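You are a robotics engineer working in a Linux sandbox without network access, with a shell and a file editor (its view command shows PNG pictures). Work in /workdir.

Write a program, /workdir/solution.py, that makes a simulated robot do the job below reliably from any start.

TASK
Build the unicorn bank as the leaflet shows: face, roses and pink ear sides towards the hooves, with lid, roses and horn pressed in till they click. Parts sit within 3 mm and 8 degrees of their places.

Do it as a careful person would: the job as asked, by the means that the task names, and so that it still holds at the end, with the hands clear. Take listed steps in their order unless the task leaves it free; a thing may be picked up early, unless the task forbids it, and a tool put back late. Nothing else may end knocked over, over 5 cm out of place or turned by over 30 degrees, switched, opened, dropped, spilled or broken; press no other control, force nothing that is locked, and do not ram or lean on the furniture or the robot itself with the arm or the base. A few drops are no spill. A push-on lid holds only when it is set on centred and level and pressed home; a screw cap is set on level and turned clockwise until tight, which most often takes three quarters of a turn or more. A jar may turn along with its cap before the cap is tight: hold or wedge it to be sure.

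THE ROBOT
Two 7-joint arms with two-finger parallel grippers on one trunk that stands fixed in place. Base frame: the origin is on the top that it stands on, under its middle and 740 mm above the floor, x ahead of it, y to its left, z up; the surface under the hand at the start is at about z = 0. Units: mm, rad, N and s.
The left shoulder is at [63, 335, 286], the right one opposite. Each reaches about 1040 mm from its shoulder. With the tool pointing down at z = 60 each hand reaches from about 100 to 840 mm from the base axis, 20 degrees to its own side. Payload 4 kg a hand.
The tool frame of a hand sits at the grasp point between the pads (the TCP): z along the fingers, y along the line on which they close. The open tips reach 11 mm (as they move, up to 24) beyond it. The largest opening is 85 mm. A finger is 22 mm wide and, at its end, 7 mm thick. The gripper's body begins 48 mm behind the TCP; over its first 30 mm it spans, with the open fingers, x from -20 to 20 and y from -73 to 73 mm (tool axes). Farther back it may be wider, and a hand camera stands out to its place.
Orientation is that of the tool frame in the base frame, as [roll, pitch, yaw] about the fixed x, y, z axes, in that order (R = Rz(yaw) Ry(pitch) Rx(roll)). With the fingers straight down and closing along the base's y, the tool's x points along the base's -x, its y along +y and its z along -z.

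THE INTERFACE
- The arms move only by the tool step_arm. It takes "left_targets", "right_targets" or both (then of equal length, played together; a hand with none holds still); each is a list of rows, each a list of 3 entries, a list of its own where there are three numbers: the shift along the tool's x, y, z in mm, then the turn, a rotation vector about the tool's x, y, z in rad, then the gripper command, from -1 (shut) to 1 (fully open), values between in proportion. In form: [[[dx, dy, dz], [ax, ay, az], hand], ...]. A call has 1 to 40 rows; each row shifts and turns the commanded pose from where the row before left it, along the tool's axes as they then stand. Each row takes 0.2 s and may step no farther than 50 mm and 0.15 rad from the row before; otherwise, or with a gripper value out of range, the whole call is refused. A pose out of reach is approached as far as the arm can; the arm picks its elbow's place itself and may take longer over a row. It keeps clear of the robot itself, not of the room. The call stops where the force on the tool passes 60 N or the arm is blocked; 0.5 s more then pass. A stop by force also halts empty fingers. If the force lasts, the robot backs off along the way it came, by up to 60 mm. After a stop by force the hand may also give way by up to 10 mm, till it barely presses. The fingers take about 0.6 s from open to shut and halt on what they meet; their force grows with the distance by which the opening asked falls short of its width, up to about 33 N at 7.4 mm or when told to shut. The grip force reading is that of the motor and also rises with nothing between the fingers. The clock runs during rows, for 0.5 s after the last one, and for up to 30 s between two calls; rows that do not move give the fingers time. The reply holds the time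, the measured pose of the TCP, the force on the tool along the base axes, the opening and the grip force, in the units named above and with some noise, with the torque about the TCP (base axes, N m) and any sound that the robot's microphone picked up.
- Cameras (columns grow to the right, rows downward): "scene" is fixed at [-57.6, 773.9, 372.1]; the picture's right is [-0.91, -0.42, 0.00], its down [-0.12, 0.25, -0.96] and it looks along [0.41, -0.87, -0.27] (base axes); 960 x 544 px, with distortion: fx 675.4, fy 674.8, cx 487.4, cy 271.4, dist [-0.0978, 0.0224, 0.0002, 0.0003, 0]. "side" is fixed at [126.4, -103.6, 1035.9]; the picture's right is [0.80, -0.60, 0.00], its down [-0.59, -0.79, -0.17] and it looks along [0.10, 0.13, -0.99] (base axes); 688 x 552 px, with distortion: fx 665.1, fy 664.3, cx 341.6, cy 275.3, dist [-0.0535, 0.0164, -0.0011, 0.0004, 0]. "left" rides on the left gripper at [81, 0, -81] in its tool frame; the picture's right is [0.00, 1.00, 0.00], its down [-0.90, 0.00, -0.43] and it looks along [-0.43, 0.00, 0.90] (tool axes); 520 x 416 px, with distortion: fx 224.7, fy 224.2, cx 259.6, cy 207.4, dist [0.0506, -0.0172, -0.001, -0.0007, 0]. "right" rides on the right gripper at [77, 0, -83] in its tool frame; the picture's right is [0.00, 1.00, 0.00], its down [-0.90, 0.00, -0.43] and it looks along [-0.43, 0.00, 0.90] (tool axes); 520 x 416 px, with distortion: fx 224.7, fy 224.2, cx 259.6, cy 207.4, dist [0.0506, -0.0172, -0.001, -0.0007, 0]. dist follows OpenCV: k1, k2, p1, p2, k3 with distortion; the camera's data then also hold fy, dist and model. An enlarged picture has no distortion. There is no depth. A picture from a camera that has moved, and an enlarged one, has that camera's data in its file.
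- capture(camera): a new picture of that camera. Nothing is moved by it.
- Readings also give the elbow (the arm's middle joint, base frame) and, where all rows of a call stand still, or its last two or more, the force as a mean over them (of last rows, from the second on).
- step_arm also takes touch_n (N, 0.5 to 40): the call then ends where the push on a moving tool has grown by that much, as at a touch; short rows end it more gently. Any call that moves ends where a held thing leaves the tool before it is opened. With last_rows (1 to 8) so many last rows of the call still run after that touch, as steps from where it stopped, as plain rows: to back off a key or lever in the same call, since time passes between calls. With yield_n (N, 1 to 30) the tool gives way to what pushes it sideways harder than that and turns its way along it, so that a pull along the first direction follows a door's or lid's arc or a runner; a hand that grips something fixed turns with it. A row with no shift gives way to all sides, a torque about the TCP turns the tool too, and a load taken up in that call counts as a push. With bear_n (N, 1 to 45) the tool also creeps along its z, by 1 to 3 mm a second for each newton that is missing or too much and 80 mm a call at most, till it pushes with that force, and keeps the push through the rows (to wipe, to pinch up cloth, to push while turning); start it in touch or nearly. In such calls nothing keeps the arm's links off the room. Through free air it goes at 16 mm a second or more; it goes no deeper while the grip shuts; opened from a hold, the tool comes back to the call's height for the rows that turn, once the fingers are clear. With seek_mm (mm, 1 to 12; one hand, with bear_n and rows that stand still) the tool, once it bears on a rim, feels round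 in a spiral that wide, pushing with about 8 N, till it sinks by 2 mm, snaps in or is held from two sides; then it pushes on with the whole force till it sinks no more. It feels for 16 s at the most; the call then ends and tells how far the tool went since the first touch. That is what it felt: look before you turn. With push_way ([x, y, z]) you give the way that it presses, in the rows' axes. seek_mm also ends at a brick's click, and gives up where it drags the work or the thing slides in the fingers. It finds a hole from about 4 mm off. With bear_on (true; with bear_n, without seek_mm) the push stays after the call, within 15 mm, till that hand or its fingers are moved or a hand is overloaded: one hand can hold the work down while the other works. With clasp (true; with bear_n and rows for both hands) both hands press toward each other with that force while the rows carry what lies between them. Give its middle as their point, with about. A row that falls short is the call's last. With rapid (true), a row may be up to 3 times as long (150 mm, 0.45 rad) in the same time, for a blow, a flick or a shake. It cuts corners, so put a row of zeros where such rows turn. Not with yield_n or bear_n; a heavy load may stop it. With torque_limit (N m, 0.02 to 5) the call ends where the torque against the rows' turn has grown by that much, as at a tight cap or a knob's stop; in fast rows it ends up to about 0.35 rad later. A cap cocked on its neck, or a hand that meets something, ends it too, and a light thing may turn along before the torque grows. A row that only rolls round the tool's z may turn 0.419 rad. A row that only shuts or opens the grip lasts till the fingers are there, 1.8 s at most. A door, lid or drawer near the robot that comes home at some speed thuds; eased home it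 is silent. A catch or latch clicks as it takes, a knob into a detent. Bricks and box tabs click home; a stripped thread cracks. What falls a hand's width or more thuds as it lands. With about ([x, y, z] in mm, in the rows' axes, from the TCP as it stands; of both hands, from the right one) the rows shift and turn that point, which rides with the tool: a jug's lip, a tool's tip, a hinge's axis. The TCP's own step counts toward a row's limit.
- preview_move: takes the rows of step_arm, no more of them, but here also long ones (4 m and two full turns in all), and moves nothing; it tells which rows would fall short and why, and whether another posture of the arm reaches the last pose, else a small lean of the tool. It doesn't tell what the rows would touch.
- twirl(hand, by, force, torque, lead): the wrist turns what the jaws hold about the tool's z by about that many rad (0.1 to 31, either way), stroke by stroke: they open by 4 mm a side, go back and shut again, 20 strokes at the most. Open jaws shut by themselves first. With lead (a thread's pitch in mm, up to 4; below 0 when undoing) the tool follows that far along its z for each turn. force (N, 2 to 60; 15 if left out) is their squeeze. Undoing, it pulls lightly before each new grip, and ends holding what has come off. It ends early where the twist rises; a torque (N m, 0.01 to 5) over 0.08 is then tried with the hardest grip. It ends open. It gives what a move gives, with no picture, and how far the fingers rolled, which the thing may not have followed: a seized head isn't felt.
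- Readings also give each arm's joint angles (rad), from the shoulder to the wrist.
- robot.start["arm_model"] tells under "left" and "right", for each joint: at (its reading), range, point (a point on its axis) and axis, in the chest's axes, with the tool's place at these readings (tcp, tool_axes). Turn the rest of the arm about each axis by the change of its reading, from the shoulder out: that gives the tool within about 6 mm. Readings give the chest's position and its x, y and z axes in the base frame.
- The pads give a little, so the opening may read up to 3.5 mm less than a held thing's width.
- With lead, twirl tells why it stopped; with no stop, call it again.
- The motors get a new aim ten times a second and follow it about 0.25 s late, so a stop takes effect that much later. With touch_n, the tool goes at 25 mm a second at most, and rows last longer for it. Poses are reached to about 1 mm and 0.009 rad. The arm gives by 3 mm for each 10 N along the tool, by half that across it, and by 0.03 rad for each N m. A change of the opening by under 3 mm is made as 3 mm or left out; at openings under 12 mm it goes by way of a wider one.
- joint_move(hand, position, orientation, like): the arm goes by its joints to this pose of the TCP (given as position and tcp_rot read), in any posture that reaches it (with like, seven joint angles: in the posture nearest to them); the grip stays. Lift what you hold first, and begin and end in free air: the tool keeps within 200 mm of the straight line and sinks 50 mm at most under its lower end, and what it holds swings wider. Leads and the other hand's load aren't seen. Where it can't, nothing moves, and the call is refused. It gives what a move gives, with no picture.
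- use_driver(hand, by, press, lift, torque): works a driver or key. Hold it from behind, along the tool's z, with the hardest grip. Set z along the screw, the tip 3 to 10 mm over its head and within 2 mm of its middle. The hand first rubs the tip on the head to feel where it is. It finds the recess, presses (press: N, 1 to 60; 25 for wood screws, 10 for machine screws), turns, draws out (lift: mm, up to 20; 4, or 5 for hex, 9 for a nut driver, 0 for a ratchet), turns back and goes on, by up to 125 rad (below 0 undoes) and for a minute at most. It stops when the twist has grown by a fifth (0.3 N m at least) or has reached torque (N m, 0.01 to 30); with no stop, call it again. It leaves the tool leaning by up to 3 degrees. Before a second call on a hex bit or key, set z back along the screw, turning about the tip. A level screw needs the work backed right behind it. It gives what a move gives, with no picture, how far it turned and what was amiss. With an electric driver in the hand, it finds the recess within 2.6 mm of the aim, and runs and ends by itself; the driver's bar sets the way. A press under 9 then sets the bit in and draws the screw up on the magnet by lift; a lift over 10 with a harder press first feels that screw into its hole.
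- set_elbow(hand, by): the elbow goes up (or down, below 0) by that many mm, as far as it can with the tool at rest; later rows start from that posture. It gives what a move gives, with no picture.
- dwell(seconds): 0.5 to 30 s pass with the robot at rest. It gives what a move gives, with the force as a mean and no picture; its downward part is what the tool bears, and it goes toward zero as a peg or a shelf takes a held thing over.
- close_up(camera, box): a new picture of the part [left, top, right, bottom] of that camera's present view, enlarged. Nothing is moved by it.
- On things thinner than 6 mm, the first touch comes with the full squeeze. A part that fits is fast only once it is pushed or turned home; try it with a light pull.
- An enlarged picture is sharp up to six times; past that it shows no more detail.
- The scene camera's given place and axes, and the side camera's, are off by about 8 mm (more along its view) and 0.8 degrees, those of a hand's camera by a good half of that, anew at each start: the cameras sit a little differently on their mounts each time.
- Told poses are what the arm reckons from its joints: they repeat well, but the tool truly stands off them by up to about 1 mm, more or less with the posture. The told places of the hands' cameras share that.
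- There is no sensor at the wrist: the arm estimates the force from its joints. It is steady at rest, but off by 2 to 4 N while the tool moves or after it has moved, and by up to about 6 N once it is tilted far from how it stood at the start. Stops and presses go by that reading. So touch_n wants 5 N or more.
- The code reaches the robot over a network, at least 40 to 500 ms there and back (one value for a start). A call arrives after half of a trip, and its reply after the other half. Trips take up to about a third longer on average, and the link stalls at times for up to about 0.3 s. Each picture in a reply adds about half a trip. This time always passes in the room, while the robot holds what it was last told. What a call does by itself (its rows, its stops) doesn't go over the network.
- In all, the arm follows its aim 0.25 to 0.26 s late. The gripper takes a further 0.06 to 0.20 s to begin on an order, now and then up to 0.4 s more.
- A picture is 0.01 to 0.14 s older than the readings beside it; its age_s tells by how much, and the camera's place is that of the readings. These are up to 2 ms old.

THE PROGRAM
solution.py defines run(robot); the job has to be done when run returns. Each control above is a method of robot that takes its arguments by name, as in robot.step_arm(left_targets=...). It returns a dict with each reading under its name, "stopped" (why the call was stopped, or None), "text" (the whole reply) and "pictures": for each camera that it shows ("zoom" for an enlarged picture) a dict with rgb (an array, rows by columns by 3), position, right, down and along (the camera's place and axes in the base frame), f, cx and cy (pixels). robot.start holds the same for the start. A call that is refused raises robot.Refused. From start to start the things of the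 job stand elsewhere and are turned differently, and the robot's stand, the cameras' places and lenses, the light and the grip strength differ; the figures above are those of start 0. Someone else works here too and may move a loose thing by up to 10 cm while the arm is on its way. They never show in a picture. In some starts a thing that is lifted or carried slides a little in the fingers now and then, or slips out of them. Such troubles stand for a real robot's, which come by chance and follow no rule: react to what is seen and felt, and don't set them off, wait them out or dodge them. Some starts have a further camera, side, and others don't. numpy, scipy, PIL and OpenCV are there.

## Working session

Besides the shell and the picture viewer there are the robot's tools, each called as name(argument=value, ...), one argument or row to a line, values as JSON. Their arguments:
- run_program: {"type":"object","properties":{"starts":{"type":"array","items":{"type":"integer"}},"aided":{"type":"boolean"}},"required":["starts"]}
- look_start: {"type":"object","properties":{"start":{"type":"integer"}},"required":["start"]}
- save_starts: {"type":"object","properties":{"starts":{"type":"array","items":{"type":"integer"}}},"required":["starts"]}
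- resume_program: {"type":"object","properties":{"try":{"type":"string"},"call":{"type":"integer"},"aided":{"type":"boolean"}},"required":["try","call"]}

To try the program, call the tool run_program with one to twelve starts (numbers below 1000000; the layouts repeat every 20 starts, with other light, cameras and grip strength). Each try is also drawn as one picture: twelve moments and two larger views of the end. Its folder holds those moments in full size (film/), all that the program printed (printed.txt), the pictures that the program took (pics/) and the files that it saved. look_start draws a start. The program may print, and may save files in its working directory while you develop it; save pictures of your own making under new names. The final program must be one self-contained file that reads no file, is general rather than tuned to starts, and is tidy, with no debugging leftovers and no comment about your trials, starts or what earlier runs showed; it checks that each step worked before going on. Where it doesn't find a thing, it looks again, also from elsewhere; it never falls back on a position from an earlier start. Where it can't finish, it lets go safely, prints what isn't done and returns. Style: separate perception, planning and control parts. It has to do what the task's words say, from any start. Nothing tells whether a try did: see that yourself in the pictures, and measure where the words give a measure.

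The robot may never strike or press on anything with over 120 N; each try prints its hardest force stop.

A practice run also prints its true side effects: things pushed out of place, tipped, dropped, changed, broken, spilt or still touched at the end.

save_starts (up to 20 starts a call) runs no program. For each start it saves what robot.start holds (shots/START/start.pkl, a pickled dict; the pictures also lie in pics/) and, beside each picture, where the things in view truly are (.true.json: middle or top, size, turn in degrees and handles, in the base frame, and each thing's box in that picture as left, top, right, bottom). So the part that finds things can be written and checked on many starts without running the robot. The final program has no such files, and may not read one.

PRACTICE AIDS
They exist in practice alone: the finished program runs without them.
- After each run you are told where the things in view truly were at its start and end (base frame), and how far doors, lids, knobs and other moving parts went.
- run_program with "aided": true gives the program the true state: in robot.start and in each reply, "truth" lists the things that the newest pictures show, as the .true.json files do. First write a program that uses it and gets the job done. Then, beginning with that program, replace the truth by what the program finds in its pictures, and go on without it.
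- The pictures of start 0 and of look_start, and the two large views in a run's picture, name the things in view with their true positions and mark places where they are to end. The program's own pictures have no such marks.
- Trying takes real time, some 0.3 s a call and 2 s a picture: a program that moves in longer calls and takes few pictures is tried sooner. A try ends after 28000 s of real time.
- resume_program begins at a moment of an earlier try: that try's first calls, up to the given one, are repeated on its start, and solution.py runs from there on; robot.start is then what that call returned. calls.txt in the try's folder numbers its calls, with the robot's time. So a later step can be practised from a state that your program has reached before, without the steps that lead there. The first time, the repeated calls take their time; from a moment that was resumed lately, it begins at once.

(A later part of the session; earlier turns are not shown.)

```bash
cd /workdir; cat src/b_vision.py src/e_routes.py
```

```text
# ======================================================================================
# Perception: pictures, and fitting a part's outline to their edges
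# ======================================================================================

class Camera:
    """A hand camera: where it rides on the tool, its lens and its colour cast."""

    def __init__(self, picture, tool):
        u, _, vt = np.linalg.svd(np.column_stack([picture[k] for k in ("right", "down", "along")]))
        self.mount = inverse(tool) @ frame(u @ vt, picture["position"])
        self.calibrated = False
        self.lens = picture
        self.size = np.array(picture["rgb"].shape[1::-1])
        colours = picture["rgb"].reshape(-1, 3).astype(np.float32) + 1
        grey = colours[(colours.min(1) > 50) & (colours.min(1) > 0.72 * colours.max(1))]
        cast = np.median(grey / grey.mean(1, keepdims=True), axis=0) if len(grey) else 1
        self.gain = np.float32(1 / cast)

    def box(self, tool, points):
        """The part of the camera's view that holds these points."""
        local = apply(inverse(tool @ self.mount), points)
        flat = local[:, :2] / np.maximum(local[:, 2:], 1)
        r2 = np.minimum((flat ** 2).sum(1, keepdims=True), 2.0)
        k1, k2 = self.lens["dist"][:2]
        pixels = flat * (1 + k1 * r2 + k2 * r2 ** 2) * self.lens["f"]
        pixels += [self.lens["cx"], self.lens["cy"]]
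        middle = (pixels.min(0) + pixels.max(0)) / 2
        half = np.clip(max(np.ptp(pixels, axis=0) / self.size), 1 / 6, 1) * self.size / 2
        middle = np.clip(middle, half, self.size - half)
        return [int(round(v)) for v in np.r_[middle - half, middle + half]]


def hidden(eye, points, pose, boxes):
    """Which points lie behind one of some boxes, given in the frame of that pose."""
    eye = apply(inverse(pose), eye)
    way = (apply(inverse(pose), points) - eye)[..., None, :]
    way = np.where(np.abs(way) < 1e-9, 1e-9, way)
    boxes = np.array(boxes)
    a, b = (boxes[:, 0] - eye) / way, (boxes[:, 1] - eye) / way
    enter, leave = np.minimum(a, b).max(-1), np.maximum(a, b).min(-1)
    return ((enter < leave) & (enter < 1) & (leave > 0)).any(-1)


class View:
    """An enlarged, undistorted picture, taken at a tool pose, and the boxes that may block it."""

    def __init__(self, picture, camera, tool, blockers):
        self.rgb = cv2.GaussianBlur(picture["rgb"].astype(np.float32) * camera.gain, (0, 0), 0.6)
        self.grey = self.rgb.mean(2)
        self.focal = float(picture["f"])
        self.centre = np.array([picture["cx"], picture["cy"]], float)
        self.size = np.array(self.grey.shape[::-1])
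        self.camera, self.tool = camera, tool
        self.blockers = self.in_sight(blockers, 0.5)

    def in_sight(self, blockers, margin):
        kept = [(pose, [box + [[-margin], [margin]] for box in boxes if self.may_show(pose, box)])
                for pose, boxes in blockers]
        return [(pose, boxes) for pose, boxes in kept if boxes]

    def past(self, blockers, margin):
        """The same view, with more things that block it."""
        view = copy.copy(self)
        view.blockers = self.blockers + self.in_sight(blockers, margin)
        return view

    @property
    def pose(self):
        return self.tool @ self.camera.mount

    @property
    def eye(self):
        return self.pose[:3, 3]

    def project(self, points):
        local = apply(inverse(self.pose), points)
        return local[..., :2] / np.maximum(local[..., 2:], 1) * self.focal + self.centre

    def scale(self, point):
        """Pixels per mm at that point."""
        return self.focal / max(apply(inverse(self.pose), point)[2], 1)

    def rays(self, pixels):
        flat = (np.asarray(pixels, float) - self.centre) / self.focal
        return np.concatenate([flat, np.ones_like(flat[..., :1])], -1) @ self.pose[:3, :3].T

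    def on_plane(self, pixels, point, normal=Z):
        rays = self.rays(pixels)
        reach = np.dot(point - self.eye, normal) / np.minimum(rays @ normal, -0.05)
        return self.eye + rays * reach[..., None]

    def at_height(self, pixels, height):
        return self.on_plane(pixels, Z * height)

    def holds(self, pixels, border=2):
        return np.all((pixels > border) & (pixels < self.size - 1 - border), axis=-1)

    def sample(self, pixels, image=None):
        pixels = np.ascontiguousarray(pixels, np.float32)
        return cv2.remap(self.rgb if image is None else image, pixels, None, cv2.INTER_LINEAR,
                         borderMode=cv2.BORDER_REPLICATE)

    def may_show(self, pose, box):
        pixels = self.project(apply(pose, grid(*np.transpose(box))))
        return np.all((pixels.max(0) > 0) & (pixels.min(0) < self.size))

    def sees(self, points):
        """Which points lie in the picture and are not hidden."""
        seen = self.holds(self.project(points))
        for pose, boxes in self.blockers:
            seen[seen] = ~hidden(self.eye, points[seen], pose, boxes)
        return seen


def tint(rgb, colour):
    """How clearly each pixel has that colour: above 1 it counts as that colour."""
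    red, green, blue = np.moveaxis(rgb, -1, 0)
    total = red + green + blue + 25
    if colour == "blue":
        return np.minimum((blue - red) / 0.20, (green - red + 0.06 * total) / 0.08) / total
    if colour == "pink":
        return np.minimum((0.5 * (red + blue) - green) / 0.085, (red - blue) / 0.02) / total
    if colour == "wood":
        warm = (red - blue) / total
        return np.minimum(warm / 0.07, (0.075 - (0.5 * (red + blue) - green) / total) / 0.04)
    return np.minimum((red - blue) / 0.37, (green - blue) / 0.2) / (red + blue + 16)  # also gold


Contour = namedtuple("Contour", "points normals kind")
Contour.__doc__ = """Points of a part's outline in its own frame, their outward normals in a
picture, and what lies inside: 'dark', 'light', 'any' or a colour."""


def contour(view, pose, loop, kind, spacing=1.0, inward=False):
    """Spread points along a closed loop of the part."""
    corners = view.project(apply(pose, loop))
    sides, flat = np.roll(loop, -1, 0) - loop, np.roll(corners, -1, 0) - corners
    counts = np.maximum(1, (norm(sides) / spacing).astype(int))
    side = np.repeat(np.arange(len(loop)), counts)
    share = (np.arange(len(side)) - np.repeat(np.cumsum(counts) - counts, counts) + 0.5)
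    points = loop[side] + sides[side] * (share / counts[side])[:, None]
    winding = np.sign(np.sum(corners[:, 0] * flat[:, 1] - corners[:, 1] * flat[:, 0]))
    normals = unit(flat[:, ::-1] * [1, -1])[side] * winding * (-1 if inward else 1)
    return Contour(points, normals, kind)


def only(outline, keep):
    return Contour(outline.points[keep], outline.normals[keep], outline.kind)


def silhouette(view, pose, solid, kind, spacing=1.0):
    """The outline of a convex solid that is given by points."""
    pixels = view.project(apply(pose, solid)).astype(np.float32)
    return contour(view, pose, solid[cv2.convexHull(pixels, returnPoints=False)[:, 0]],
                   kind, spacing)


def covered(view, pose, points, solid, margin=0.0):
    """Which points of the part fall within the picture of a convex solid of it."""
    hull = cv2.convexHull(view.project(apply(pose, solid)).astype(np.float32))[:, 0]
    sides = np.roll(hull, -1, 0) - hull
    outward = unit(sides[:, ::-1] * [1, -1])
    beyond = view.project(apply(pose, points)) @ outward.T - np.sum(hull * outward, 1)
    return beyond.max(1) < margin * view.scale(pose[:3, 3])


def squeezed(pose, way, share):
    """The pose of a soft part that is pressed to a share of its width along some way."""
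    return frame((np.eye(3) + (share - 1) * np.outer(way, way)) @ pose[:3, :3], pose[:3, 3])


def find_edges(view, pixels, outline, reach):
    """The offset (px) of the best edge along each normal, and whether there is one."""
    offsets = np.arange(-reach - 3, reach + 3.01, 0.5)
    colours = view.sample(pixels[:, None] + offsets[:, None] * outline.normals[:, None])
    slope = (colours[:, 2:] - colours[:, :-2])[:, 3:-3]
    inside, outside = colours[:, :-8], colours[:, 8:]
    level = np.maximum(inside.mean(2), outside.mean(2)) + 20
    if outline.kind in ("dark", "light"):
        strength = slope.mean(2) * (1 if outline.kind == "dark" else -1)
    else:
        strength = norm(slope) / np.sqrt(3)
    weight = 1 - 0.4 * np.minimum(np.abs(offsets[4:-4]) / reach, 1) ** 2
    if outline.kind == "wood":
        weight = weight * (tint(inside, "wood") > 0.8)
    elif outline.kind not in ("dark", "light", "any"):
        within, without = tint(inside, outline.kind), tint(outside, outline.kind)
        weight = weight * ((within > 0.8) & (without < np.maximum(1.0, 0.6 * within)))
    middle = strength[:, 1:-1]
    peak = (middle >= strength[:, :-2]) & (middle >= strength[:, 2:])
    rating = middle * peak * np.broadcast_to(weight, strength.shape)[:, 1:-1]
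    best, row = rating.argmax(1) + 1, np.arange(len(pixels))
    before, at, after = (strength[row, best + k] for k in (-1, 0, 1))
    fraction = 0.5 * (before - after) / np.minimum(before - 2 * at + after, -1e-6)
    found = rating[row, best - 1] > 0.018 * level[row, best]
    return offsets[4:-4][best] + 0.5 * np.clip(fraction, -1, 1), found


Fit = namedtuple("Fit", "pose support")
Fit.__doc__ = "A part's pose, and the share of its visible outline that lies on edges."

FREE = np.array([20, 20, 20, 0.3, 0.3, 0.3])            # how far a fit may stray
STANDING = np.array([20, 20, 0.02, 1e-4, 1e-4, 0.3])
SLIDING = np.array([3, 3, 0.02, 1e-4, 1e-4, 0.01])
LEVEL = np.array([20, 20, 20, 1e-3, 1e-3, 0.3])


def match_outline(model, pose, views, reach, way):
    """For every visible outline point: its distance to an edge (px), and how that changes as
    the part shifts, turns, and spreads along some way."""
    misses, slopes, scales, count, total = [], [], [], 0, 0
    for view in views:
        scale = view.scale(pose[:3, 3])
        for outline in model(view, pose):
            total += len(outline.points)
            outline = only(outline, view.sees(apply(pose, outline.points)))
            if not len(outline.points):
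                continue
            points = apply(pose, outline.points)
            pixels = view.project(points)
            offset, found = find_edges(view, pixels, outline, max(1.5, round(reach * scale)))
            count += len(points)
            axes = view.pose[:3, :3]
            flat = (pixels - view.centre) / view.focal
            normal = np.c_[outline.normals, -np.sum(outline.normals * flat, 1)] @ axes.T
            normal *= view.focal / np.maximum((points - view.eye) @ axes[:, 2], 1)[:, None]
            arms = points - pose[:3, 3]
            slopes.append(np.c_[normal, np.cross(arms, normal), (arms @ way) * (normal @ way)][found])
            misses.append(offset[found])
            scales.append(np.full(found.sum(), scale))
    if not count:
        return np.zeros(0), np.zeros((0, 7)), np.zeros(0), 0
    return (np.concatenate(misses), np.vstack(slopes), np.concatenate(scales),
            max(count, total / 2, 30))


def fit_outline(model, guess, views, reaches=(2, 1, 0.6, 0.6), freedom=FREE, axes=np.eye(3),
                squeeze=None):
    """Move a part's model until its outline lies on the pictures' edges.

    Edges are sought within each reach in turn.  The freedom counts along the given axes;
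    along their y, a soft part is thought to be pressed to the share given as squeeze.
    """
    pose, share, way = guess, squeeze or 1.0, axes[:, 1]
    basis = block_diag(axes, axes, 1)
    stiffness = basis @ np.diag(np.r_[freedom, 0.02 if squeeze else 1e-6] ** -2.0) @ basis.T
    for reach in reaches:
        misses, slopes, scales, count = match_outline(model, squeezed(pose, way, share), views,
                                                      reach, way)
        if len(misses) < 12:
            return Fit(pose, 0.0)
        strayed, change = np.r_[difference(guess, pose), share - (squeeze or 1)], np.zeros(7)
        for tolerance in (0.6, 0.35, 0.2, 0.2):
            spread = np.maximum(0.4, tolerance * reach * scales)
            weights = 1 / (spread ** 2 + (misses - slopes @ change) ** 2) ** 2 * spread ** 2
            change = np.linalg.solve((slopes.T * weights) @ slopes + stiffness,
                                     slopes.T @ (weights * misses) - stiffness @ strayed)
        pose, share = nudged(pose, change[:6]), share * (1 + change[6])
    close = np.abs(misses - slopes @ change) < np.maximum(0.8, 0.2 * scales)
    return Fit(pose, close.sum() / count)


def best_fit(fits):
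    return max(fits, key=lambda fit: fit.support, default=Fit(np.eye(4), 0.0))


# ======================================================================================
# Planning: where a hand can work, and how it gets there
# ======================================================================================

def hand_costs(tools, opening, solids, lift):
    """The cost of tight places for a hand that comes straight down on each tool pose."""
    costs = np.zeros(len(tools))
    for spheres, heights, weight in ((HAND_BODY, (0, lift / 2, lift), 4.0),
                                     (finger_points(opening), (0, 5, 12, 24, 45), 2.0)):
        fit = np.isfinite(costs)
        if not fit.any():
            break
        least = np.min([gaps(carried(raised(tools[fit], height), spheres), solids, 10).min(1)
                        for height in heights], axis=0)
        costs[fit] += np.where(least > 0, weight / (np.abs(least) + 0.7), np.inf)
    return costs


def posture_costs(arm, tools, solids, lift):
    """For each tool pose: the postures at that height above it, and what working so costs."""
    costs, ends = np.repeat(0.8 * arm.SWIVELS ** 2, 4), []
    for height in (0, lift):
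        poses = raised(tools, height)
        postures, elbows, slack = arm.postures(poses)
        wrists = poses[:, None, :3, 3] - arm.lengths[2] * poses[:, None, :3, 2]
        clear = gaps(limb_spheres(arm, elbows[:, ::4], wrists), solids).min(-1).repeat(4, 1)
        slack = np.minimum(slack, np.minimum(postures[..., 3] - 0.3, np.abs(postures[..., 5])))
        costs = costs + np.where((slack > 0.06) & (clear > 0),
                                 0.1 / (np.abs(slack) + 1e-3) + 6 / (np.abs(clear) + 10), np.inf)
        ends.append(postures)
    return ends[1], np.where(np.abs(ends[1] - ends[0]).max(-1) < 0.9, costs, np.inf)


def site_costs(arm, tools, opening, solids, lift):
    """What it costs this arm to work at each tool pose; infinite where it can't."""
    costs = posture_costs(arm, tools, solids, lift)[1].min(1)
    fit = np.isfinite(costs)
    if fit.any():
        costs[fit] += hand_costs(tools[fit], opening, solids + column_of(arm), lift)
    return costs


def stride(a, b):
    """How far apart two postures are; a roll of the wrist counts for little."""
    return norm((a - b) * [1, 1.5, 0.7, 1.5, 0.7, 1, 0.3])


class Router:
    """Finds a chain of postures between which an arm can move by its joints."""

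    def __init__(self, arm, solids, opening, load):
        self.arm, self.solids = arm, solids
        tips = grid((0,), (-opening / 2 - 5, opening / 2 + 5), (-30, -10, 10))
        self.spheres = np.vstack([HAND_BODY + [0, 0, 0, 8], as_spheres(tips, 30),
                                  as_spheres(np.reshape(load, (-1, 3)), 15)])

    def clearance(self, postures):
        tools, elbows, wrists = self.arm.place(postures)
        hand = carried(tools, self.spheres)
        upper_arm = line_of(self.arm.shoulder, elbows, np.linspace(0, 1, 7), 55)
        own = norm(hand[:, None, :, :3] - upper_arm[:, :, None, :3]) - hand[:, None, :, 3] - 55
        return np.min([gaps(hand, self.solids + column_of(self.arm)).min(1), own.min((1, 2)),
                       gaps(limb_spheres(self.arm, elbows, wrists), self.solids).min(1)], axis=0)

    def passable(self, a, b):
        """Whether the straight move is clear, or at least no tighter than its ends."""
        postures = np.linspace(a, b, int(np.abs(a - b).max() / 0.05) + 3)
        clear = self.clearance(postures)
        shares = np.linspace(0, 1, len(postures))
        return np.all(clear >= np.minimum(clear[0], 0) * (1 - shares)
                      + np.minimum(clear[-1], 0) * shares - 1)

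    def aside_costs(self, start, tools):
        """What it costs to go straight from a posture to each of some tool poses close by."""
        postures, costs = posture_costs(self.arm, tools, self.solids, 0)
        strides = stride(postures, start)
        costs = np.where(strides < 1.0, 0.5 * costs + strides, np.inf)
        clear = self.clearance(postures[np.arange(len(tools)), costs.argmin(1)])
        return np.where(clear > min(self.clearance(start[None])[0], 0) - 1, costs.min(1), np.inf)

    def detours(self, start, goal):
        """Postures to go by: above and behind the direct way, and in front of the shoulder."""
        direct = np.linspace(start, goal, 4)
        tools = self.arm.place(direct)[0]
        front = self.arm.shoulder * [1, 0.7, 0] + [230, 0, 320]
        stops = [(posture, shifted(tool, shift)) for posture, tool in zip(direct, tools)
                 for shift in ((0, 0, 70), (0, 0, 170), (80, 0, 110), (-70, 0, 10), (-80, 0, 110),
                               (-150, 0, 60))]
        stops += [(posture, frame(turn(Z * yaw) @ DOWN, front)) for posture in (start, goal)
                  for yaw in np.arange(4) * np.pi / 2]
        postures, _, slack = self.arm.postures(np.array([tool for _, tool in stops]))
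        strides = stride(postures, np.array([near for near, _ in stops])[:, None])
        best = np.where(slack > 0.1, strides, np.inf).argmin(1)
        postures = postures[np.arange(len(stops)), best]
        return postures[(self.arm.slack(postures) > 0.1) & (self.clearance(postures) > 0)]

    def route(self, start, goal):
        """The postures after the start, or None."""
        if self.passable(start, goal):
            return self.in_legs([start, goal])
        nodes = [start, goal, *self.detours(start, goal)]
        queue, reached = [(0.0, 0.0, [0])], set()
        while queue:
            _, length, path = heapq.heappop(queue)
            if path[-1] in reached or len(path) > 1 and not self.passable(nodes[path[-2]],
                                                                          nodes[path[-1]]):
                continue
            if path[-1] == 1:
                return self.in_legs([nodes[index] for index in path])
            reached.add(path[-1])
            for index, node in enumerate(nodes):
                so_far = length + stride(nodes[path[-1]], node) + 0.3
                heapq.heappush(queue, (so_far + stride(node, goal), so_far, path + [index]))
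        return None

    def in_legs(self, postures):
        """Halve the moves on which the tool would swing wide or sink."""
        legs = []
        for a, b in zip(postures, postures[1:]):
            places = self.arm.place(np.linspace(a, b, 9))[0][:, :3, 3]
            swings = norm(places - np.linspace(places[0], places[-1], 9)).max() > 110
            sinks = places[:, 2].min() < places[[0, -1], 2].min() - 25
            legs += self.in_legs([a, (a + b) / 2, b]) if swings or sinks else [b]
        return legs


def routes_to(router, start, tools, costs, opening, lift, near):
    """The best of some tool poses, each with a route to the height above it.

    From there the arm can come straight down on the pose with its fingers at that opening.
    """
    arm, solids = router.arm, router.solids
    postures, working = posture_costs(arm, tools, solids, lift)
    working = working + 0.35 * stride(postures, start)
    costs = costs + working.min(1)
    fit = np.isfinite(costs)
    if fit.any():
        costs[fit] += hand_costs(tools[fit], opening, near + column_of(arm), lift)
    for index in costs.argsort()[:6]:
        for choice in working[index].argsort()[:2]:
            if np.isfinite(costs[index] + working[index, choice]):
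                goal = arm.exact(postures[index, choice], raised(tools[index], lift))
                route = router.route(start, goal)
                if route:
                    yield tools[index], route
```

```bash
cd /workdir; cat src/c_finders.py
```

```text
# ======================================================================================
# Perception: the parts' outlines, and finding each part
# ======================================================================================

Blob = namedtuple("Blob", "pixel place area mask")


def blobs(view, mask, height, least, most):
    """The patches of a mask whose area, seen at that height, lies in a range (mm2)."""
    count, labels, stats, centres = cv2.connectedComponentsWithStats(mask.astype(np.uint8))
    found = []
    for index in range(1, count):
        place = view.at_height(centres[index], height)
        ray = view.rays(centres[index])
        area = stats[index, cv2.CC_STAT_AREA] / view.scale(place) ** 2 / norm(ray)
        if least <= area <= most:
            found.append(Blob(centres[index], place, area, labels == index))
    return found


def disc_kernel(diameter):
    size = max(3, int(diameter) | 1)
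    return cv2.getStructuringElement(cv2.MORPH_ELLIPSE, (size, size))


def unblocked(view, mask, height):
    """The part of a mask through which the view reaches down to that height."""
    mask = mask.astype(np.uint8)
    mask[rows, columns] = view.sees(view.at_height(np.c_[columns, rows], height))
    return mask


def colour_mask(view, colour, gap, height):
    """The pixels of a colour that may belong to a thing at that height; gaps (mm) are closed."""
    scale = view.scale(view.at_height(view.size / 2, height))
    return cv2.morphologyEx(unblocked(view, tint(view.rgb, colour) > 1, height), cv2.MORPH_CLOSE,
                            disc_kernel(min(gap * scale, 41)))


# ---- cup -----------------------------------------------------------------------------

HOOF_SOLIDS = [solid_of([(0, HOOF_RADIUS), (HOOF_HEIGHT, HOOF_RADIUS)]) + hoof for hoof in HOOVES]
FOOT_SOLID = solid_of([(0, CUP_FOOT), (FOOT_HEIGHT, CUP_FOOT)], 96)


def foot_outline(view, pose):
    foot = silhouette(view, pose, FOOT_SOLID, "light", 3)
    foot = only(foot, ~np.any([covered(view, pose, foot.points, hoof, 2) for hoof in HOOF_SOLIDS],
                              axis=0))
    return [foot] + [silhouette(view, pose, hoof, "pink", 2) for hoof in HOOF_SOLIDS]


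def cup_outline(view, pose):
    rim = solid_of([(CUP_HEIGHT - 2, CUP_OUTER), (CUP_HEIGHT, CUP_OUTER)], 96)
    return foot_outline(view, pose) + [silhouette(view, pose, rim, "any", 3)]


def sleeved_outline(view, pose):
    """The cup with the sleeve on it: what shows of its foot, and the sleeve's rim."""
    wall = SLEEVE_SOLID + SLEEVE_SEAT * Z
    rim = circle(SLEEVE_OUTER, SLEEVE_SEAT * Z, 120)
    return [only(part, ~covered(view, pose, part.points, wall, 2))
            for part in foot_outline(view, pose)] + [contour(view, pose, rim, "any", 3)]


def hoof_pairs(view):
    """Cup poses that would explain two pink patches as its hooves."""
    patches = blobs(view, colour_mask(view, "pink", 3, 0), HOOF_HEIGHT / 2, 200, 900)
    for a, b in itertools.permutations(patches, 2):
        if abs(norm(b.place - a.place) - norm(HOOVES[1] - HOOVES[0])) < 7:
            along = b.place - a.place
            pose = level_frame((a.place + b.place) * [0.5, 0.5, 0], np.arctan2(along[1], along[0]))
            yield pose @ frame(place=-HOOVES.mean(0))


def find_cup(view, model):
    loose = STANDING if view.camera.calibrated else STANDING + [0, 0, 5, 0.01, 0.01, 0]
    return best_fit(fit_outline(model, guess, [view], (6, 4, 2, 1, 1), loose)
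                    for guess in hoof_pairs(view))


# ---- sleeve --------------------------------------------------------------------------

SLEEVE_SOLID = solid_of([(-SLEEVE_HEIGHT, SLEEVE_OUTER), (0, SLEEVE_OUTER)], 120)
CLEAR_LEAD = 0.6


def rim_outline(view, pose):
    return [contour(view, pose, circle(SLEEVE_OUTER, count=120), "light", 3),
            contour(view, pose, circle(SLEEVE_INNER, count=120), "light", 3, inward=True)]


def sleeve_outline(view, pose):
    wall = silhouette(view, pose, SLEEVE_SOLID, "any", 4)
    return rim_outline(view, pose) + [only(wall, wall.points[:, 2] < -1)]


def find_sleeve(view, cup):
    """Look for the sleeve's bright rim as a ring in the plane where it stands."""
    height, step = SLEEVE_HEIGHT + 6, 1.5
    corners = view.at_height(grid((0, view.size[0]), (0, view.size[1])), height)[:, :2]
    low = np.maximum(corners.min(0), view.eye[:2] - 450)
    high = np.minimum(corners.max(0), view.eye[:2] + 450)
    xs, ys = np.meshgrid(*(np.arange(a, b, step) for a, b in zip(low, high)))
    plane = np.dstack([xs, ys, np.full_like(xs, height)])
    pixels = view.project(plane)
    white = view.sample(pixels, view.rgb.min(2))
    ridge = cv2.morphologyEx(white, cv2.MORPH_TOPHAT, disc_kernel(7 / step)) / (white + 20)
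    ridge = np.minimum(ridge, 0.12) * view.holds(pixels)
    span = np.arange(-38, 39) * step
    radius = np.hypot(*np.meshgrid(span, span)) - (SLEEVE_OUTER + SLEEVE_INNER) / 2
    ring = np.exp(-(radius / 2.5) ** 2) - 0.3 * np.exp(-(radius / 8) ** 2)
    votes = cv2.filter2D(ridge.astype(np.float32), -1, ring, borderType=cv2.BORDER_CONSTANT)
    if cup is not None:
        votes[norm(plane[..., :2] - cup[:2, 3]) < 60] = 0
    fits = []
    for _ in range(3):
        place = plane.reshape(-1, 3)[votes.argmax()]
        votes[norm(plane - place) < 15] = 0
        freedom = np.array([10, 10, 3, 0.05, 0.05, 1e-3])
        fits.append(fit_outline(rim_outline, frame(place=place), [view],
                                (6, 5, 4, 3, 2, 1, 1), freedom))
    return best_fit(fits)


def find_face(views, pose, within=np.pi):
    """Turn the sleeve's pose, by so much at most, till -y runs between the pink cheeks.

    Returns it with the lead that it has over other turns, or with None if no cheek shows.
    """
    angles = np.arange(360) * DEG
    around = np.c_[np.sin(angles), -np.cos(angles), np.zeros(360)]
    wall = around * SLEEVE_OUTER - Z * (CHEEK_DEPTH + np.linspace(-2.5, 2.5, 5))[:, None, None]
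    wall, outward = apply(pose, wall), around @ pose[:3, :3].T
    pink, weight = np.zeros(360), np.zeros(360)
    for view in views:
        facing = np.sum(unit(view.eye - wall[2]) * outward, 1)
        facing = facing * (facing > 0.1) * view.sees(wall[2])
        pink += facing * (tint(view.sample(view.project(wall)), "pink") > 0.8).mean(0)
        weight += facing
    evidence = np.where(weight > 0, 2 * pink / np.maximum(weight, 1e-9) - 1, 0)
    cheek = np.exp(-(wrap(angles[:, None] - angles) / (7 * DEG)) ** 2)
    cheek = cheek @ evidence / cheek[0].sum()
    offset = int(round(CHEEK_ANGLE / DEG))
    pair = np.array([np.roll(cheek, offset), np.roll(cheek, -offset)])
    scores = (pair + 2 * np.maximum(pair, 0)).sum(0) - 9 * (np.abs(wrap(angles)) > within)
    best = scores.argmax()
    lead = scores[best] - scores[np.abs(wrap(angles - angles[best])) > 6 * DEG].max()
    return pose @ level_frame((0, 0, 0), angles[best]), lead if pair[:, best].max() > 0.2 else None


# ---- lid -----------------------------------------------------------------------------

MANE_BOX = MANE_FOOT + MANE_SIZE * [(-0.5, -0.5, 0), (0.5, 0.5, 1)] + [[-1], [1]]


def part_box(name):
    """A box round a part that stands in the lid, in the lid's frame."""
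    half, height = ((13, 3), 42) if name in EAR_SLOTS else \
        ((11, 11), 18 if name in ROSE_HOLES else 60)
    return SEATS[name] + [(-half[0], -half[1], -1), (*half, height)]


def lid_model(filled=()):
    """The outline of the lid when the named parts already stand in it."""
    loops = [circle(HOLE_RADIUS, SEATS[name], 24) for name in (*ROSE_HOLES, *HORN_HOLE)]
    loops += [rectangle(SEATS[name], *SLOT_SIZE) for name in EAR_SLOTS]
    loops.append(rectangle(COIN_SLOT, *COIN_SLOT_SIZE))
    boxes = [MANE_BOX] + [part_box(name) for name in filled]

    def outline(view, pose):
        parts = [contour(view, pose, loop, "dark") for loop in loops]
        parts.append(contour(view, pose, circle(LID_RADIUS, count=96), "light", 3))
        return [only(part, ~hidden(view.eye, apply(pose, part.points), pose, boxes))
                for part in parts]
    return outline


def find_lid(view, plane):
    """Look for the pattern of the lid's holes, on about the x-y plane of the given pose."""
    white = view.rgb.min(2)
    scale = view.scale(view.on_plane(view.size / 2, plane[:3, 3], plane[:3, 2]))
    face = cv2.morphologyEx(view.grey, cv2.MORPH_CLOSE, disc_kernel(9 * scale))
    plain = cv2.morphologyEx(white, cv2.MORPH_CLOSE, disc_kernel(9 * scale)) > 0.75 * face
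    count, _, stats, centres = cv2.connectedComponentsWithStats(
        ((view.grey < 0.68 * face) & plain).astype(np.uint8))
    areas = stats[1:, cv2.CC_STAT_AREA] / scale ** 2
    pixels = centres[1:][(areas > 7) & (areas < 90)][:150]
    if len(pixels) < 5:
        return best_fit([])
    spots = apply(inverse(plane), view.on_plane(pixels, plane[:3, 3], plane[:3, 2])) @ [1, 1j, 0]
    seats = np.array(list(SEATS.values()))
    pattern, guesses = seats @ [1, 1j, 0], []
    for i, j in itertools.combinations(range(len(pattern)), 2):
        ratio = (spots[None] - spots[:, None]) / (pattern[j] - pattern[i])
        a, b = np.nonzero(np.abs(np.abs(ratio) - 1) < 0.14)
        expected = spots[a, None] + ratio[a, b, None] * (pattern - pattern[i])
        gaps = np.abs(expected[..., None] - spots)
        costs = np.minimum(gaps.min(2), 3.5).sum(1)
        guesses += [(costs[k], ratio[a[k], b[k]], expected[k], gaps[k]) for k in costs.argsort()[:2]]
    fits, tried = [], []
    for _, ratio, expected, gaps in sorted(guesses, key=lambda guess: guess[0]):
        matched = gaps.min(1) < 3.5
        if matched.sum() < 5 or any(np.abs(expected - old).max() < 8 for old in tried):
            continue
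        tried.append(expected)
        origin = expected[0] - ratio * pattern[0]
        guess = plane @ level_frame((origin.real, origin.imag, 0), np.angle(ratio))
        seen = pixels[gaps.argmin(1)[matched]]
        change = least_squares(lambda x: np.r_[
            (view.project(apply(nudged(guess, x), seats[matched])) - seen).ravel(), x[3:5] * 4],
            np.zeros(6), x_scale=FREE).x
        fits.append(fit_outline(lid_model(), nudged(guess, change), [view], (2, 1.5, 1, 0.6)))
        if len(fits) == 4 or fits[-1].support > 0.7:
            break
    return best_fit(fits)


def calibrate(camera, sightings, height):
    """Correct a camera's mount so that (view, lid's pose in it) pairs agree.

    The lid's height may be known.  Returns its pose, or None where the pairs do not agree.
    """
    scatter = np.array([0.3, 0.3, 0.35, 0.002, 0.002, 0.001])

    def misfit(x):
        correction, lid = nudged(np.eye(4), x[:6]), nudged(sightings[0][1], x[6:])
        errors = [difference(lid, view.pose @ correction @ inverse(view.pose) @ seen) / scatter
                  for view, seen in sightings]
        return np.concatenate(errors + [x[:6] / [4, 4, 5, 0.008, 0.008, 0.008],
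                                        [(lid[2, 3] - height) / 0.4 if height else 0]])

    solution = least_squares(misfit, np.zeros(12), x_scale=np.r_[FREE, FREE]).x
    if np.abs(misfit(solution)).max() > 4:
        return None
    camera.mount, camera.calibrated = camera.mount @ nudged(np.eye(4), solution[:6]), True
    return nudged(sightings[0][1], solution[6:])


# ---- roses and horn ------------------------------------------------------------------

def peg_outlines(view, pose, colour, body, rims, cover):
    """The outline of a coloured, turned body on a wooden peg; cover hides a part of it."""
    eye, peg_solid = apply(inverse(pose), view.eye), solid_of(PEG, 24)
    peg = silhouette(view, pose, peg_solid, "wood", 0.7)
    peg = only(peg, peg.points[:, 2] < -0.7)
    outer = silhouette(view, pose, body, colour, 0.7)
    if eye[2] < 0:
        outer = only(outer, ~covered(view, pose, outer.points, peg_solid, 0.7))
    else:
        peg = only(peg, ~covered(view, pose, peg.points, body, 0.7))
    if cover is not None:
        outer = only(outer, ~covered(view, pose, outer.points, cover, 1.0))
        peg = peg if eye[2] < 0 else only(peg, ~covered(view, pose, peg.points, cover, 1.0))
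    outlines, rise = [outer, peg], unit(eye)[2]
    for (height, radius), (least, most) in rims:
        if least < rise < most:
            rim = contour(view, pose, circle(radius, Z * height, 48), "any", 1.2)
            outlines.append(only(rim, rim.points[:, :2] @ unit(eye[:2]) > 0.35 * radius))
    return outlines


DISC_SOLID, PETAL_SOLID, HORN_SOLID = (solid_of(profile, 48)
                                       for profile in (ROSE_DISC, ROSE_PETALS, HORN_BODY))


def peg_model(name):
    if name == "horn":
        return lambda view, pose: peg_outlines(view, pose, "yellow", HORN_SOLID,
                                               [(HORN_BODY[0], (-0.95, -0.1))], None)
    rims = [(ROSE_DISC[0], (-0.95, -0.1)), (ROSE_DISC[1], (-0.3, 0.45))]
    return lambda view, pose: peg_outlines(view, pose, name, DISC_SOLID, rims, PETAL_SOLID)


def overlap(view, pose, solids, mask):
    """How well a mask agrees with the picture of some convex solids (1 at best)."""
    drawn = np.zeros(mask.shape, np.uint8)
    for solid in solids:
        hull = cv2.convexHull(view.project(apply(pose, solid)).astype(np.float32))
        cv2.fillConvexPoly(drawn, np.rint(hull).astype(np.int32), 1)
    return (mask & (drawn > 0)).sum() / max((mask | (drawn > 0)).sum(), 1)


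def long_axis(view, blob):
    """The blob's length, and its direction from its broad end to its narrow one."""
    points = view.at_height(np.argwhere(blob.mask)[:, ::-1], blob.place[2])
    points -= points.mean(0)
    way = np.linalg.eigh(points.T @ points)[1][:, -1]
    along = points @ way
    return np.ptp(along), way * np.sign(np.mean(along ** 3))


def peg_colour(name):
    return ("yellow", 3) if name in ("yellow", "horn") else (name, 1.5)


def peg_blobs(view, name, floor):
    """The patches that have the colour and size of that rose or of the horn, on some floor."""
    mask = colour_mask(view, *peg_colour(name), floor + 4)
    found = blobs(view, mask, floor + 14, *((350, 1600) if name == "horn" else (150, 620)))
    return [blob for blob in found if (long_axis(view, blob)[0] > 38) == (name == "horn")]


def fit_peg_part(view, name, blob):
    """The pose of the rose or horn that best explains a patch of its colour."""
    if name == "horn":
        way = long_axis(view, blob)[1]
        axes = [turn(Z * yaw) @ way + Z * rise for yaw in (-0.1, 0, 0.1) for rise in (-0.2, 0.15)]
        solids, middle = [HORN_SOLID], 21.0
    else:
        axes = [heading(yaw * DEG) + Z * rise for rise, step in ((0.05, 15), (1, 30))
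                for yaw in range(0, 360, step)] + [Z, -Z]
        solids, middle = [DISC_SOLID, PETAL_SOLID], 7.5
    model, freedom = peg_model(name), np.array([4, 4, 4, 0.1, 0.1, 0.1])
    fits = [Fit(axis_frame(blob.place - middle * unit(axis), axis), 0) for axis in axes]
    for reaches, kept in (((2.5, 1.8, 1.2), 6), ((2, 1.2, 0.8, 0.6), 1)):
        fits = [fit_outline(model, fit.pose, [view], reaches, freedom) for fit in fits]
        fits.sort(key=lambda fit: -fit.support * overlap(view, fit.pose, solids, blob.mask) ** 2)
        fits = fits[:kept]
    return fits[0]


def colour_share(view, name, pose):
    """How much of a rose or the horn at that pose shows in its colour."""
    points = apply(pose, solid_of([(3, 6), (8, 6), (13, 4)] if name != "horn" else
                                  [(16, 6), (26, 4), (36, 2), (46, 1)], 12))
    colours = view.sample(view.project(points)[None])[0][view.sees(points)]
    return np.sum(tint(colours, peg_colour(name)[0]) > 0.8) / max(len(colours), 12)


# ---- ears ----------------------------------------------------------------------------

EAR_SOLID = np.vstack([mirrored(EAR_OUTLINE, side * EAR_THICKNESS / 2) for side in (-1, 1)])
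TAB_SOLID = grid(np.array([-0.5, 0.5]) * EAR_TAB[0], np.array([-0.5, 0.5]) * EAR_THICKNESS,
                 (-EAR_TAB[1], 0))


def ear_model(lowest):
    """The outline of an ear that is hidden below that height of its own."""
    def outline(view, pose):
        parts = [silhouette(view, pose, EAR_SOLID, "any"), silhouette(view, pose, TAB_SOLID, "any")]
        parts = [only(part, ~covered(view, pose, part.points, other, 0.7))
                 for part, other in zip(parts, (TAB_SOLID, EAR_SOLID))]
        if unit(apply(inverse(pose), view.eye))[1] < -0.15:
            parts.append(contour(view, pose, mirrored(EAR_PINK, -EAR_THICKNESS / 2), "pink"))
        return [only(part, part.points[:, 2] > lowest) for part in parts]
    return outline


def find_standing_ear(view, guess):
    """Look for an ear near a guess at which its pink side shows."""
    middle = apply(guess, (0, -EAR_THICKNESS / 2, 16.5))
    mask = colour_mask(view, "pink", 1, middle[2])
    rays = [view.rays(blob.pixel) for blob in blobs(view, mask, middle[2], 60, 600)]
    normal = guess[:3, 1]
    shifts = [view.eye + ray * ((middle - view.eye) @ normal) / (ray @ normal) - middle
              for ray in rays]
    return best_fit(fit_outline(ear_model(1), shifted(guess, shift), [view], (2.5, 1.5, 1, 0.6))
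                    for shift in shifts + [np.zeros(3)] if norm(shift) < 12)


# ---- parts in the fingers, and in their places -----------------------------------------

def model_of(name, held=False):
    if name in EAR_SLOTS:
        return ear_model(-EAR_TAB[1] - 1 if held else 1)
    return sleeve_outline if name == "sleeve" else lid_model() if name == "lid" else peg_model(name)


def fit_held(view, name, guess, squeeze):
    """Fit a part that may have slid in the fingers, and that they may press out of shape.

    A rose or the horn does not show how far off it is, since its width gives way.
    """
    model, closing = model_of(name, True), view.tool[:3, 1]
    across = unit(np.cross(closing, guess[:3, 3] - view.eye))
    axes = np.column_stack([across, closing, np.cross(across, closing)])
    freedom = FREE * [1, 1, 0.004 if is_turned(name) else 1, 1, 1, 1]
    pads = view.tool @ frame(place=15 * Z)
    fit = Fit(guess, 0.0)
    for slide, tilt in grid((0, -3, 3, -6, 6), (0, -0.2, 0.2)):
        if fit.support < 0.75:
            start = shifted(pads @ frame(turn(Y * tilt)) @ inverse(pads) @ guess, slide * across)
            fit = best_fit([fit, fit_outline(model, start, [view], (3, 2, 1.5, 1, 0.6, 0.6),
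                                             freedom, axes, squeeze)])
    pose = fit.pose if name == "lid" else spun_like(fit.pose, guess)
    if name == "sleeve":
        faced, lead = find_face([view], pose, 25 * DEG)
        if lead and lead > CLEAR_LEAD:
            pose = faced
    return Fit(pose, fit.support)


def seen_in_seat(view, name, seat):
    """The pose at which a part shows in its seat, or None if it doesn't sit there."""
    if is_turned(name):
        return seat if colour_share(view, name, seat) > 0.7 else None
    if name == "sleeve":
        fit = fit_outline(rim_outline, seat, [view], (3, 2, 1, 0.6), LEVEL)
    else:
        fit = find_lid(view, seat) if name == "lid" else find_standing_ear(view, seat)
    error = difference(seat, fit.pose)
    sits = fit.support > 0.4 and norm(error[:3]) < 2.8 and norm(error[3:]) < 7 * DEG
    return fit.pose if sits else None


# ---- boards and leaflet --------------------------------------------------------------

MAP_STEP = 3.0
MAP = np.dstack([*np.meshgrid(np.arange(-150, 850, MAP_STEP), np.arange(-600, 750, MAP_STEP),
                              indexing="ij"), np.zeros((334, 450))])


def map_of(view, height):
    """A view's colours on a map of the table at that height, and where it has any."""
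    points = MAP + Z * height
    return view.sample(view.project(points)), view.sees(points)


def best_box(evidence, size, yaws):
    """The level pose of the box that holds the most evidence on the map, and its mean."""
    best = (-np.inf, None)
    for yaw in yaws:
        warp = cv2.getRotationMatrix2D(np.array(evidence.shape[::-1]) / 2, -yaw / DEG, 1)
        turned = cv2.warpAffine(evidence.astype(np.float32), warp, evidence.shape[::-1])
        means = cv2.blur(turned, tuple(int(side / MAP_STEP) | 1 for side in size[::-1]),
                         borderType=cv2.BORDER_CONSTANT)
        _, mean, _, spot = cv2.minMaxLoc(means)
        column, row = cv2.invertAffineTransform(warp) @ [*spot, 1]
        if mean > best[0]:
            best = mean, level_frame(MAP[0, 0] + MAP_STEP * np.array([row, column, 0]), yaw)
    return best[::-1]


def board_outline(view, pose):
    solid = np.vstack([rectangle(Z * height, BOARD_SIZE, BOARD_SIZE) for height in (0, BOARD_TOP)])
    return [silhouette(view, pose, solid, "wood", 5)]


def hole_contrast(views, board):
    """How dark the places are where this board would have its rack holes."""
    contrasts = []
    for view in views:
        near = apply(board, RACK_HOLES[:, None] + grid(range(-8, 9, 2), range(-8, 9, 2), (0,)))
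        grey = view.sample(view.project(near), view.grey)
        seen = view.sees(near).all(1) & (np.median(tint(view.sample(view.project(near)), "wood"),
                                                   axis=1) > 1)
        contrasts.append(seen * (1 - grey.min(1) / np.median(grey, axis=1)))
    return np.median(np.max(contrasts, axis=0))


def find_boards(views):
    """The poses of the plain board and of the one with the racks, by name."""
    wood, bare = np.zeros((2, *MAP.shape[:2]), bool)
    for view in views:
        colours, seen = map_of(view, BOARD_TOP)
        wood |= seen & (tint(colours, "wood") > 1.2)
        bare |= seen & (np.ptp(colours, axis=2) < 0.2 * colours.max(2))
    evidence, boards = np.where(wood, 1.0, -0.4 * bare), []
    for _ in range(2):
        guess, mean = best_box(evidence, (BOARD_SIZE, BOARD_SIZE), np.arange(-45, 45, 3) * DEG)
        if mean > 0.25:
            boards.append(fit_outline(board_outline, guess, views, (12, 8, 5, 3), STANDING).pose)
            evidence[np.abs(apply(inverse(guess), MAP)).max(2) < BOARD_SIZE / 2 + 10] = -1
    turned = [(board @ level_frame((0, 0, 0), quarter * np.pi / 2), index)
              for index, board in enumerate(boards) for quarter in range(4)]
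    contrasts = [hole_contrast(views, board) for board, _ in turned]
    if max(contrasts, default=0) < 0.2:
        return {}
    rack, index = turned[np.argmax(contrasts)]
    return {"rack": rack, **{"board": board for board in boards[:index] + boards[index + 1:]}}


def find_leaflet(views):
    """The pose of the leaflet's lower edge: a long step from the table to white, or None."""
    edge = np.zeros(MAP.shape[:2], bool)
    for view in views:
        colours, seen = map_of(view, 0)
        near, far = np.roll(colours, 2, 0), np.roll(colours, -1, 0)
        edge |= (np.roll(seen, 2, 0) & np.roll(seen, -1, 0) & (far.min(2) > 1.15 * near.max(2))
                 & (near.min(2) > 30) & (MAP[..., 0] < 660))
    pose, mean = best_box(edge, (6, LEAFLET_WIDTH), np.arange(-30, 30.5) * DEG)
    return pose @ level_frame((0, 0, 0), -np.pi / 2) if mean > 0.4 else None
```

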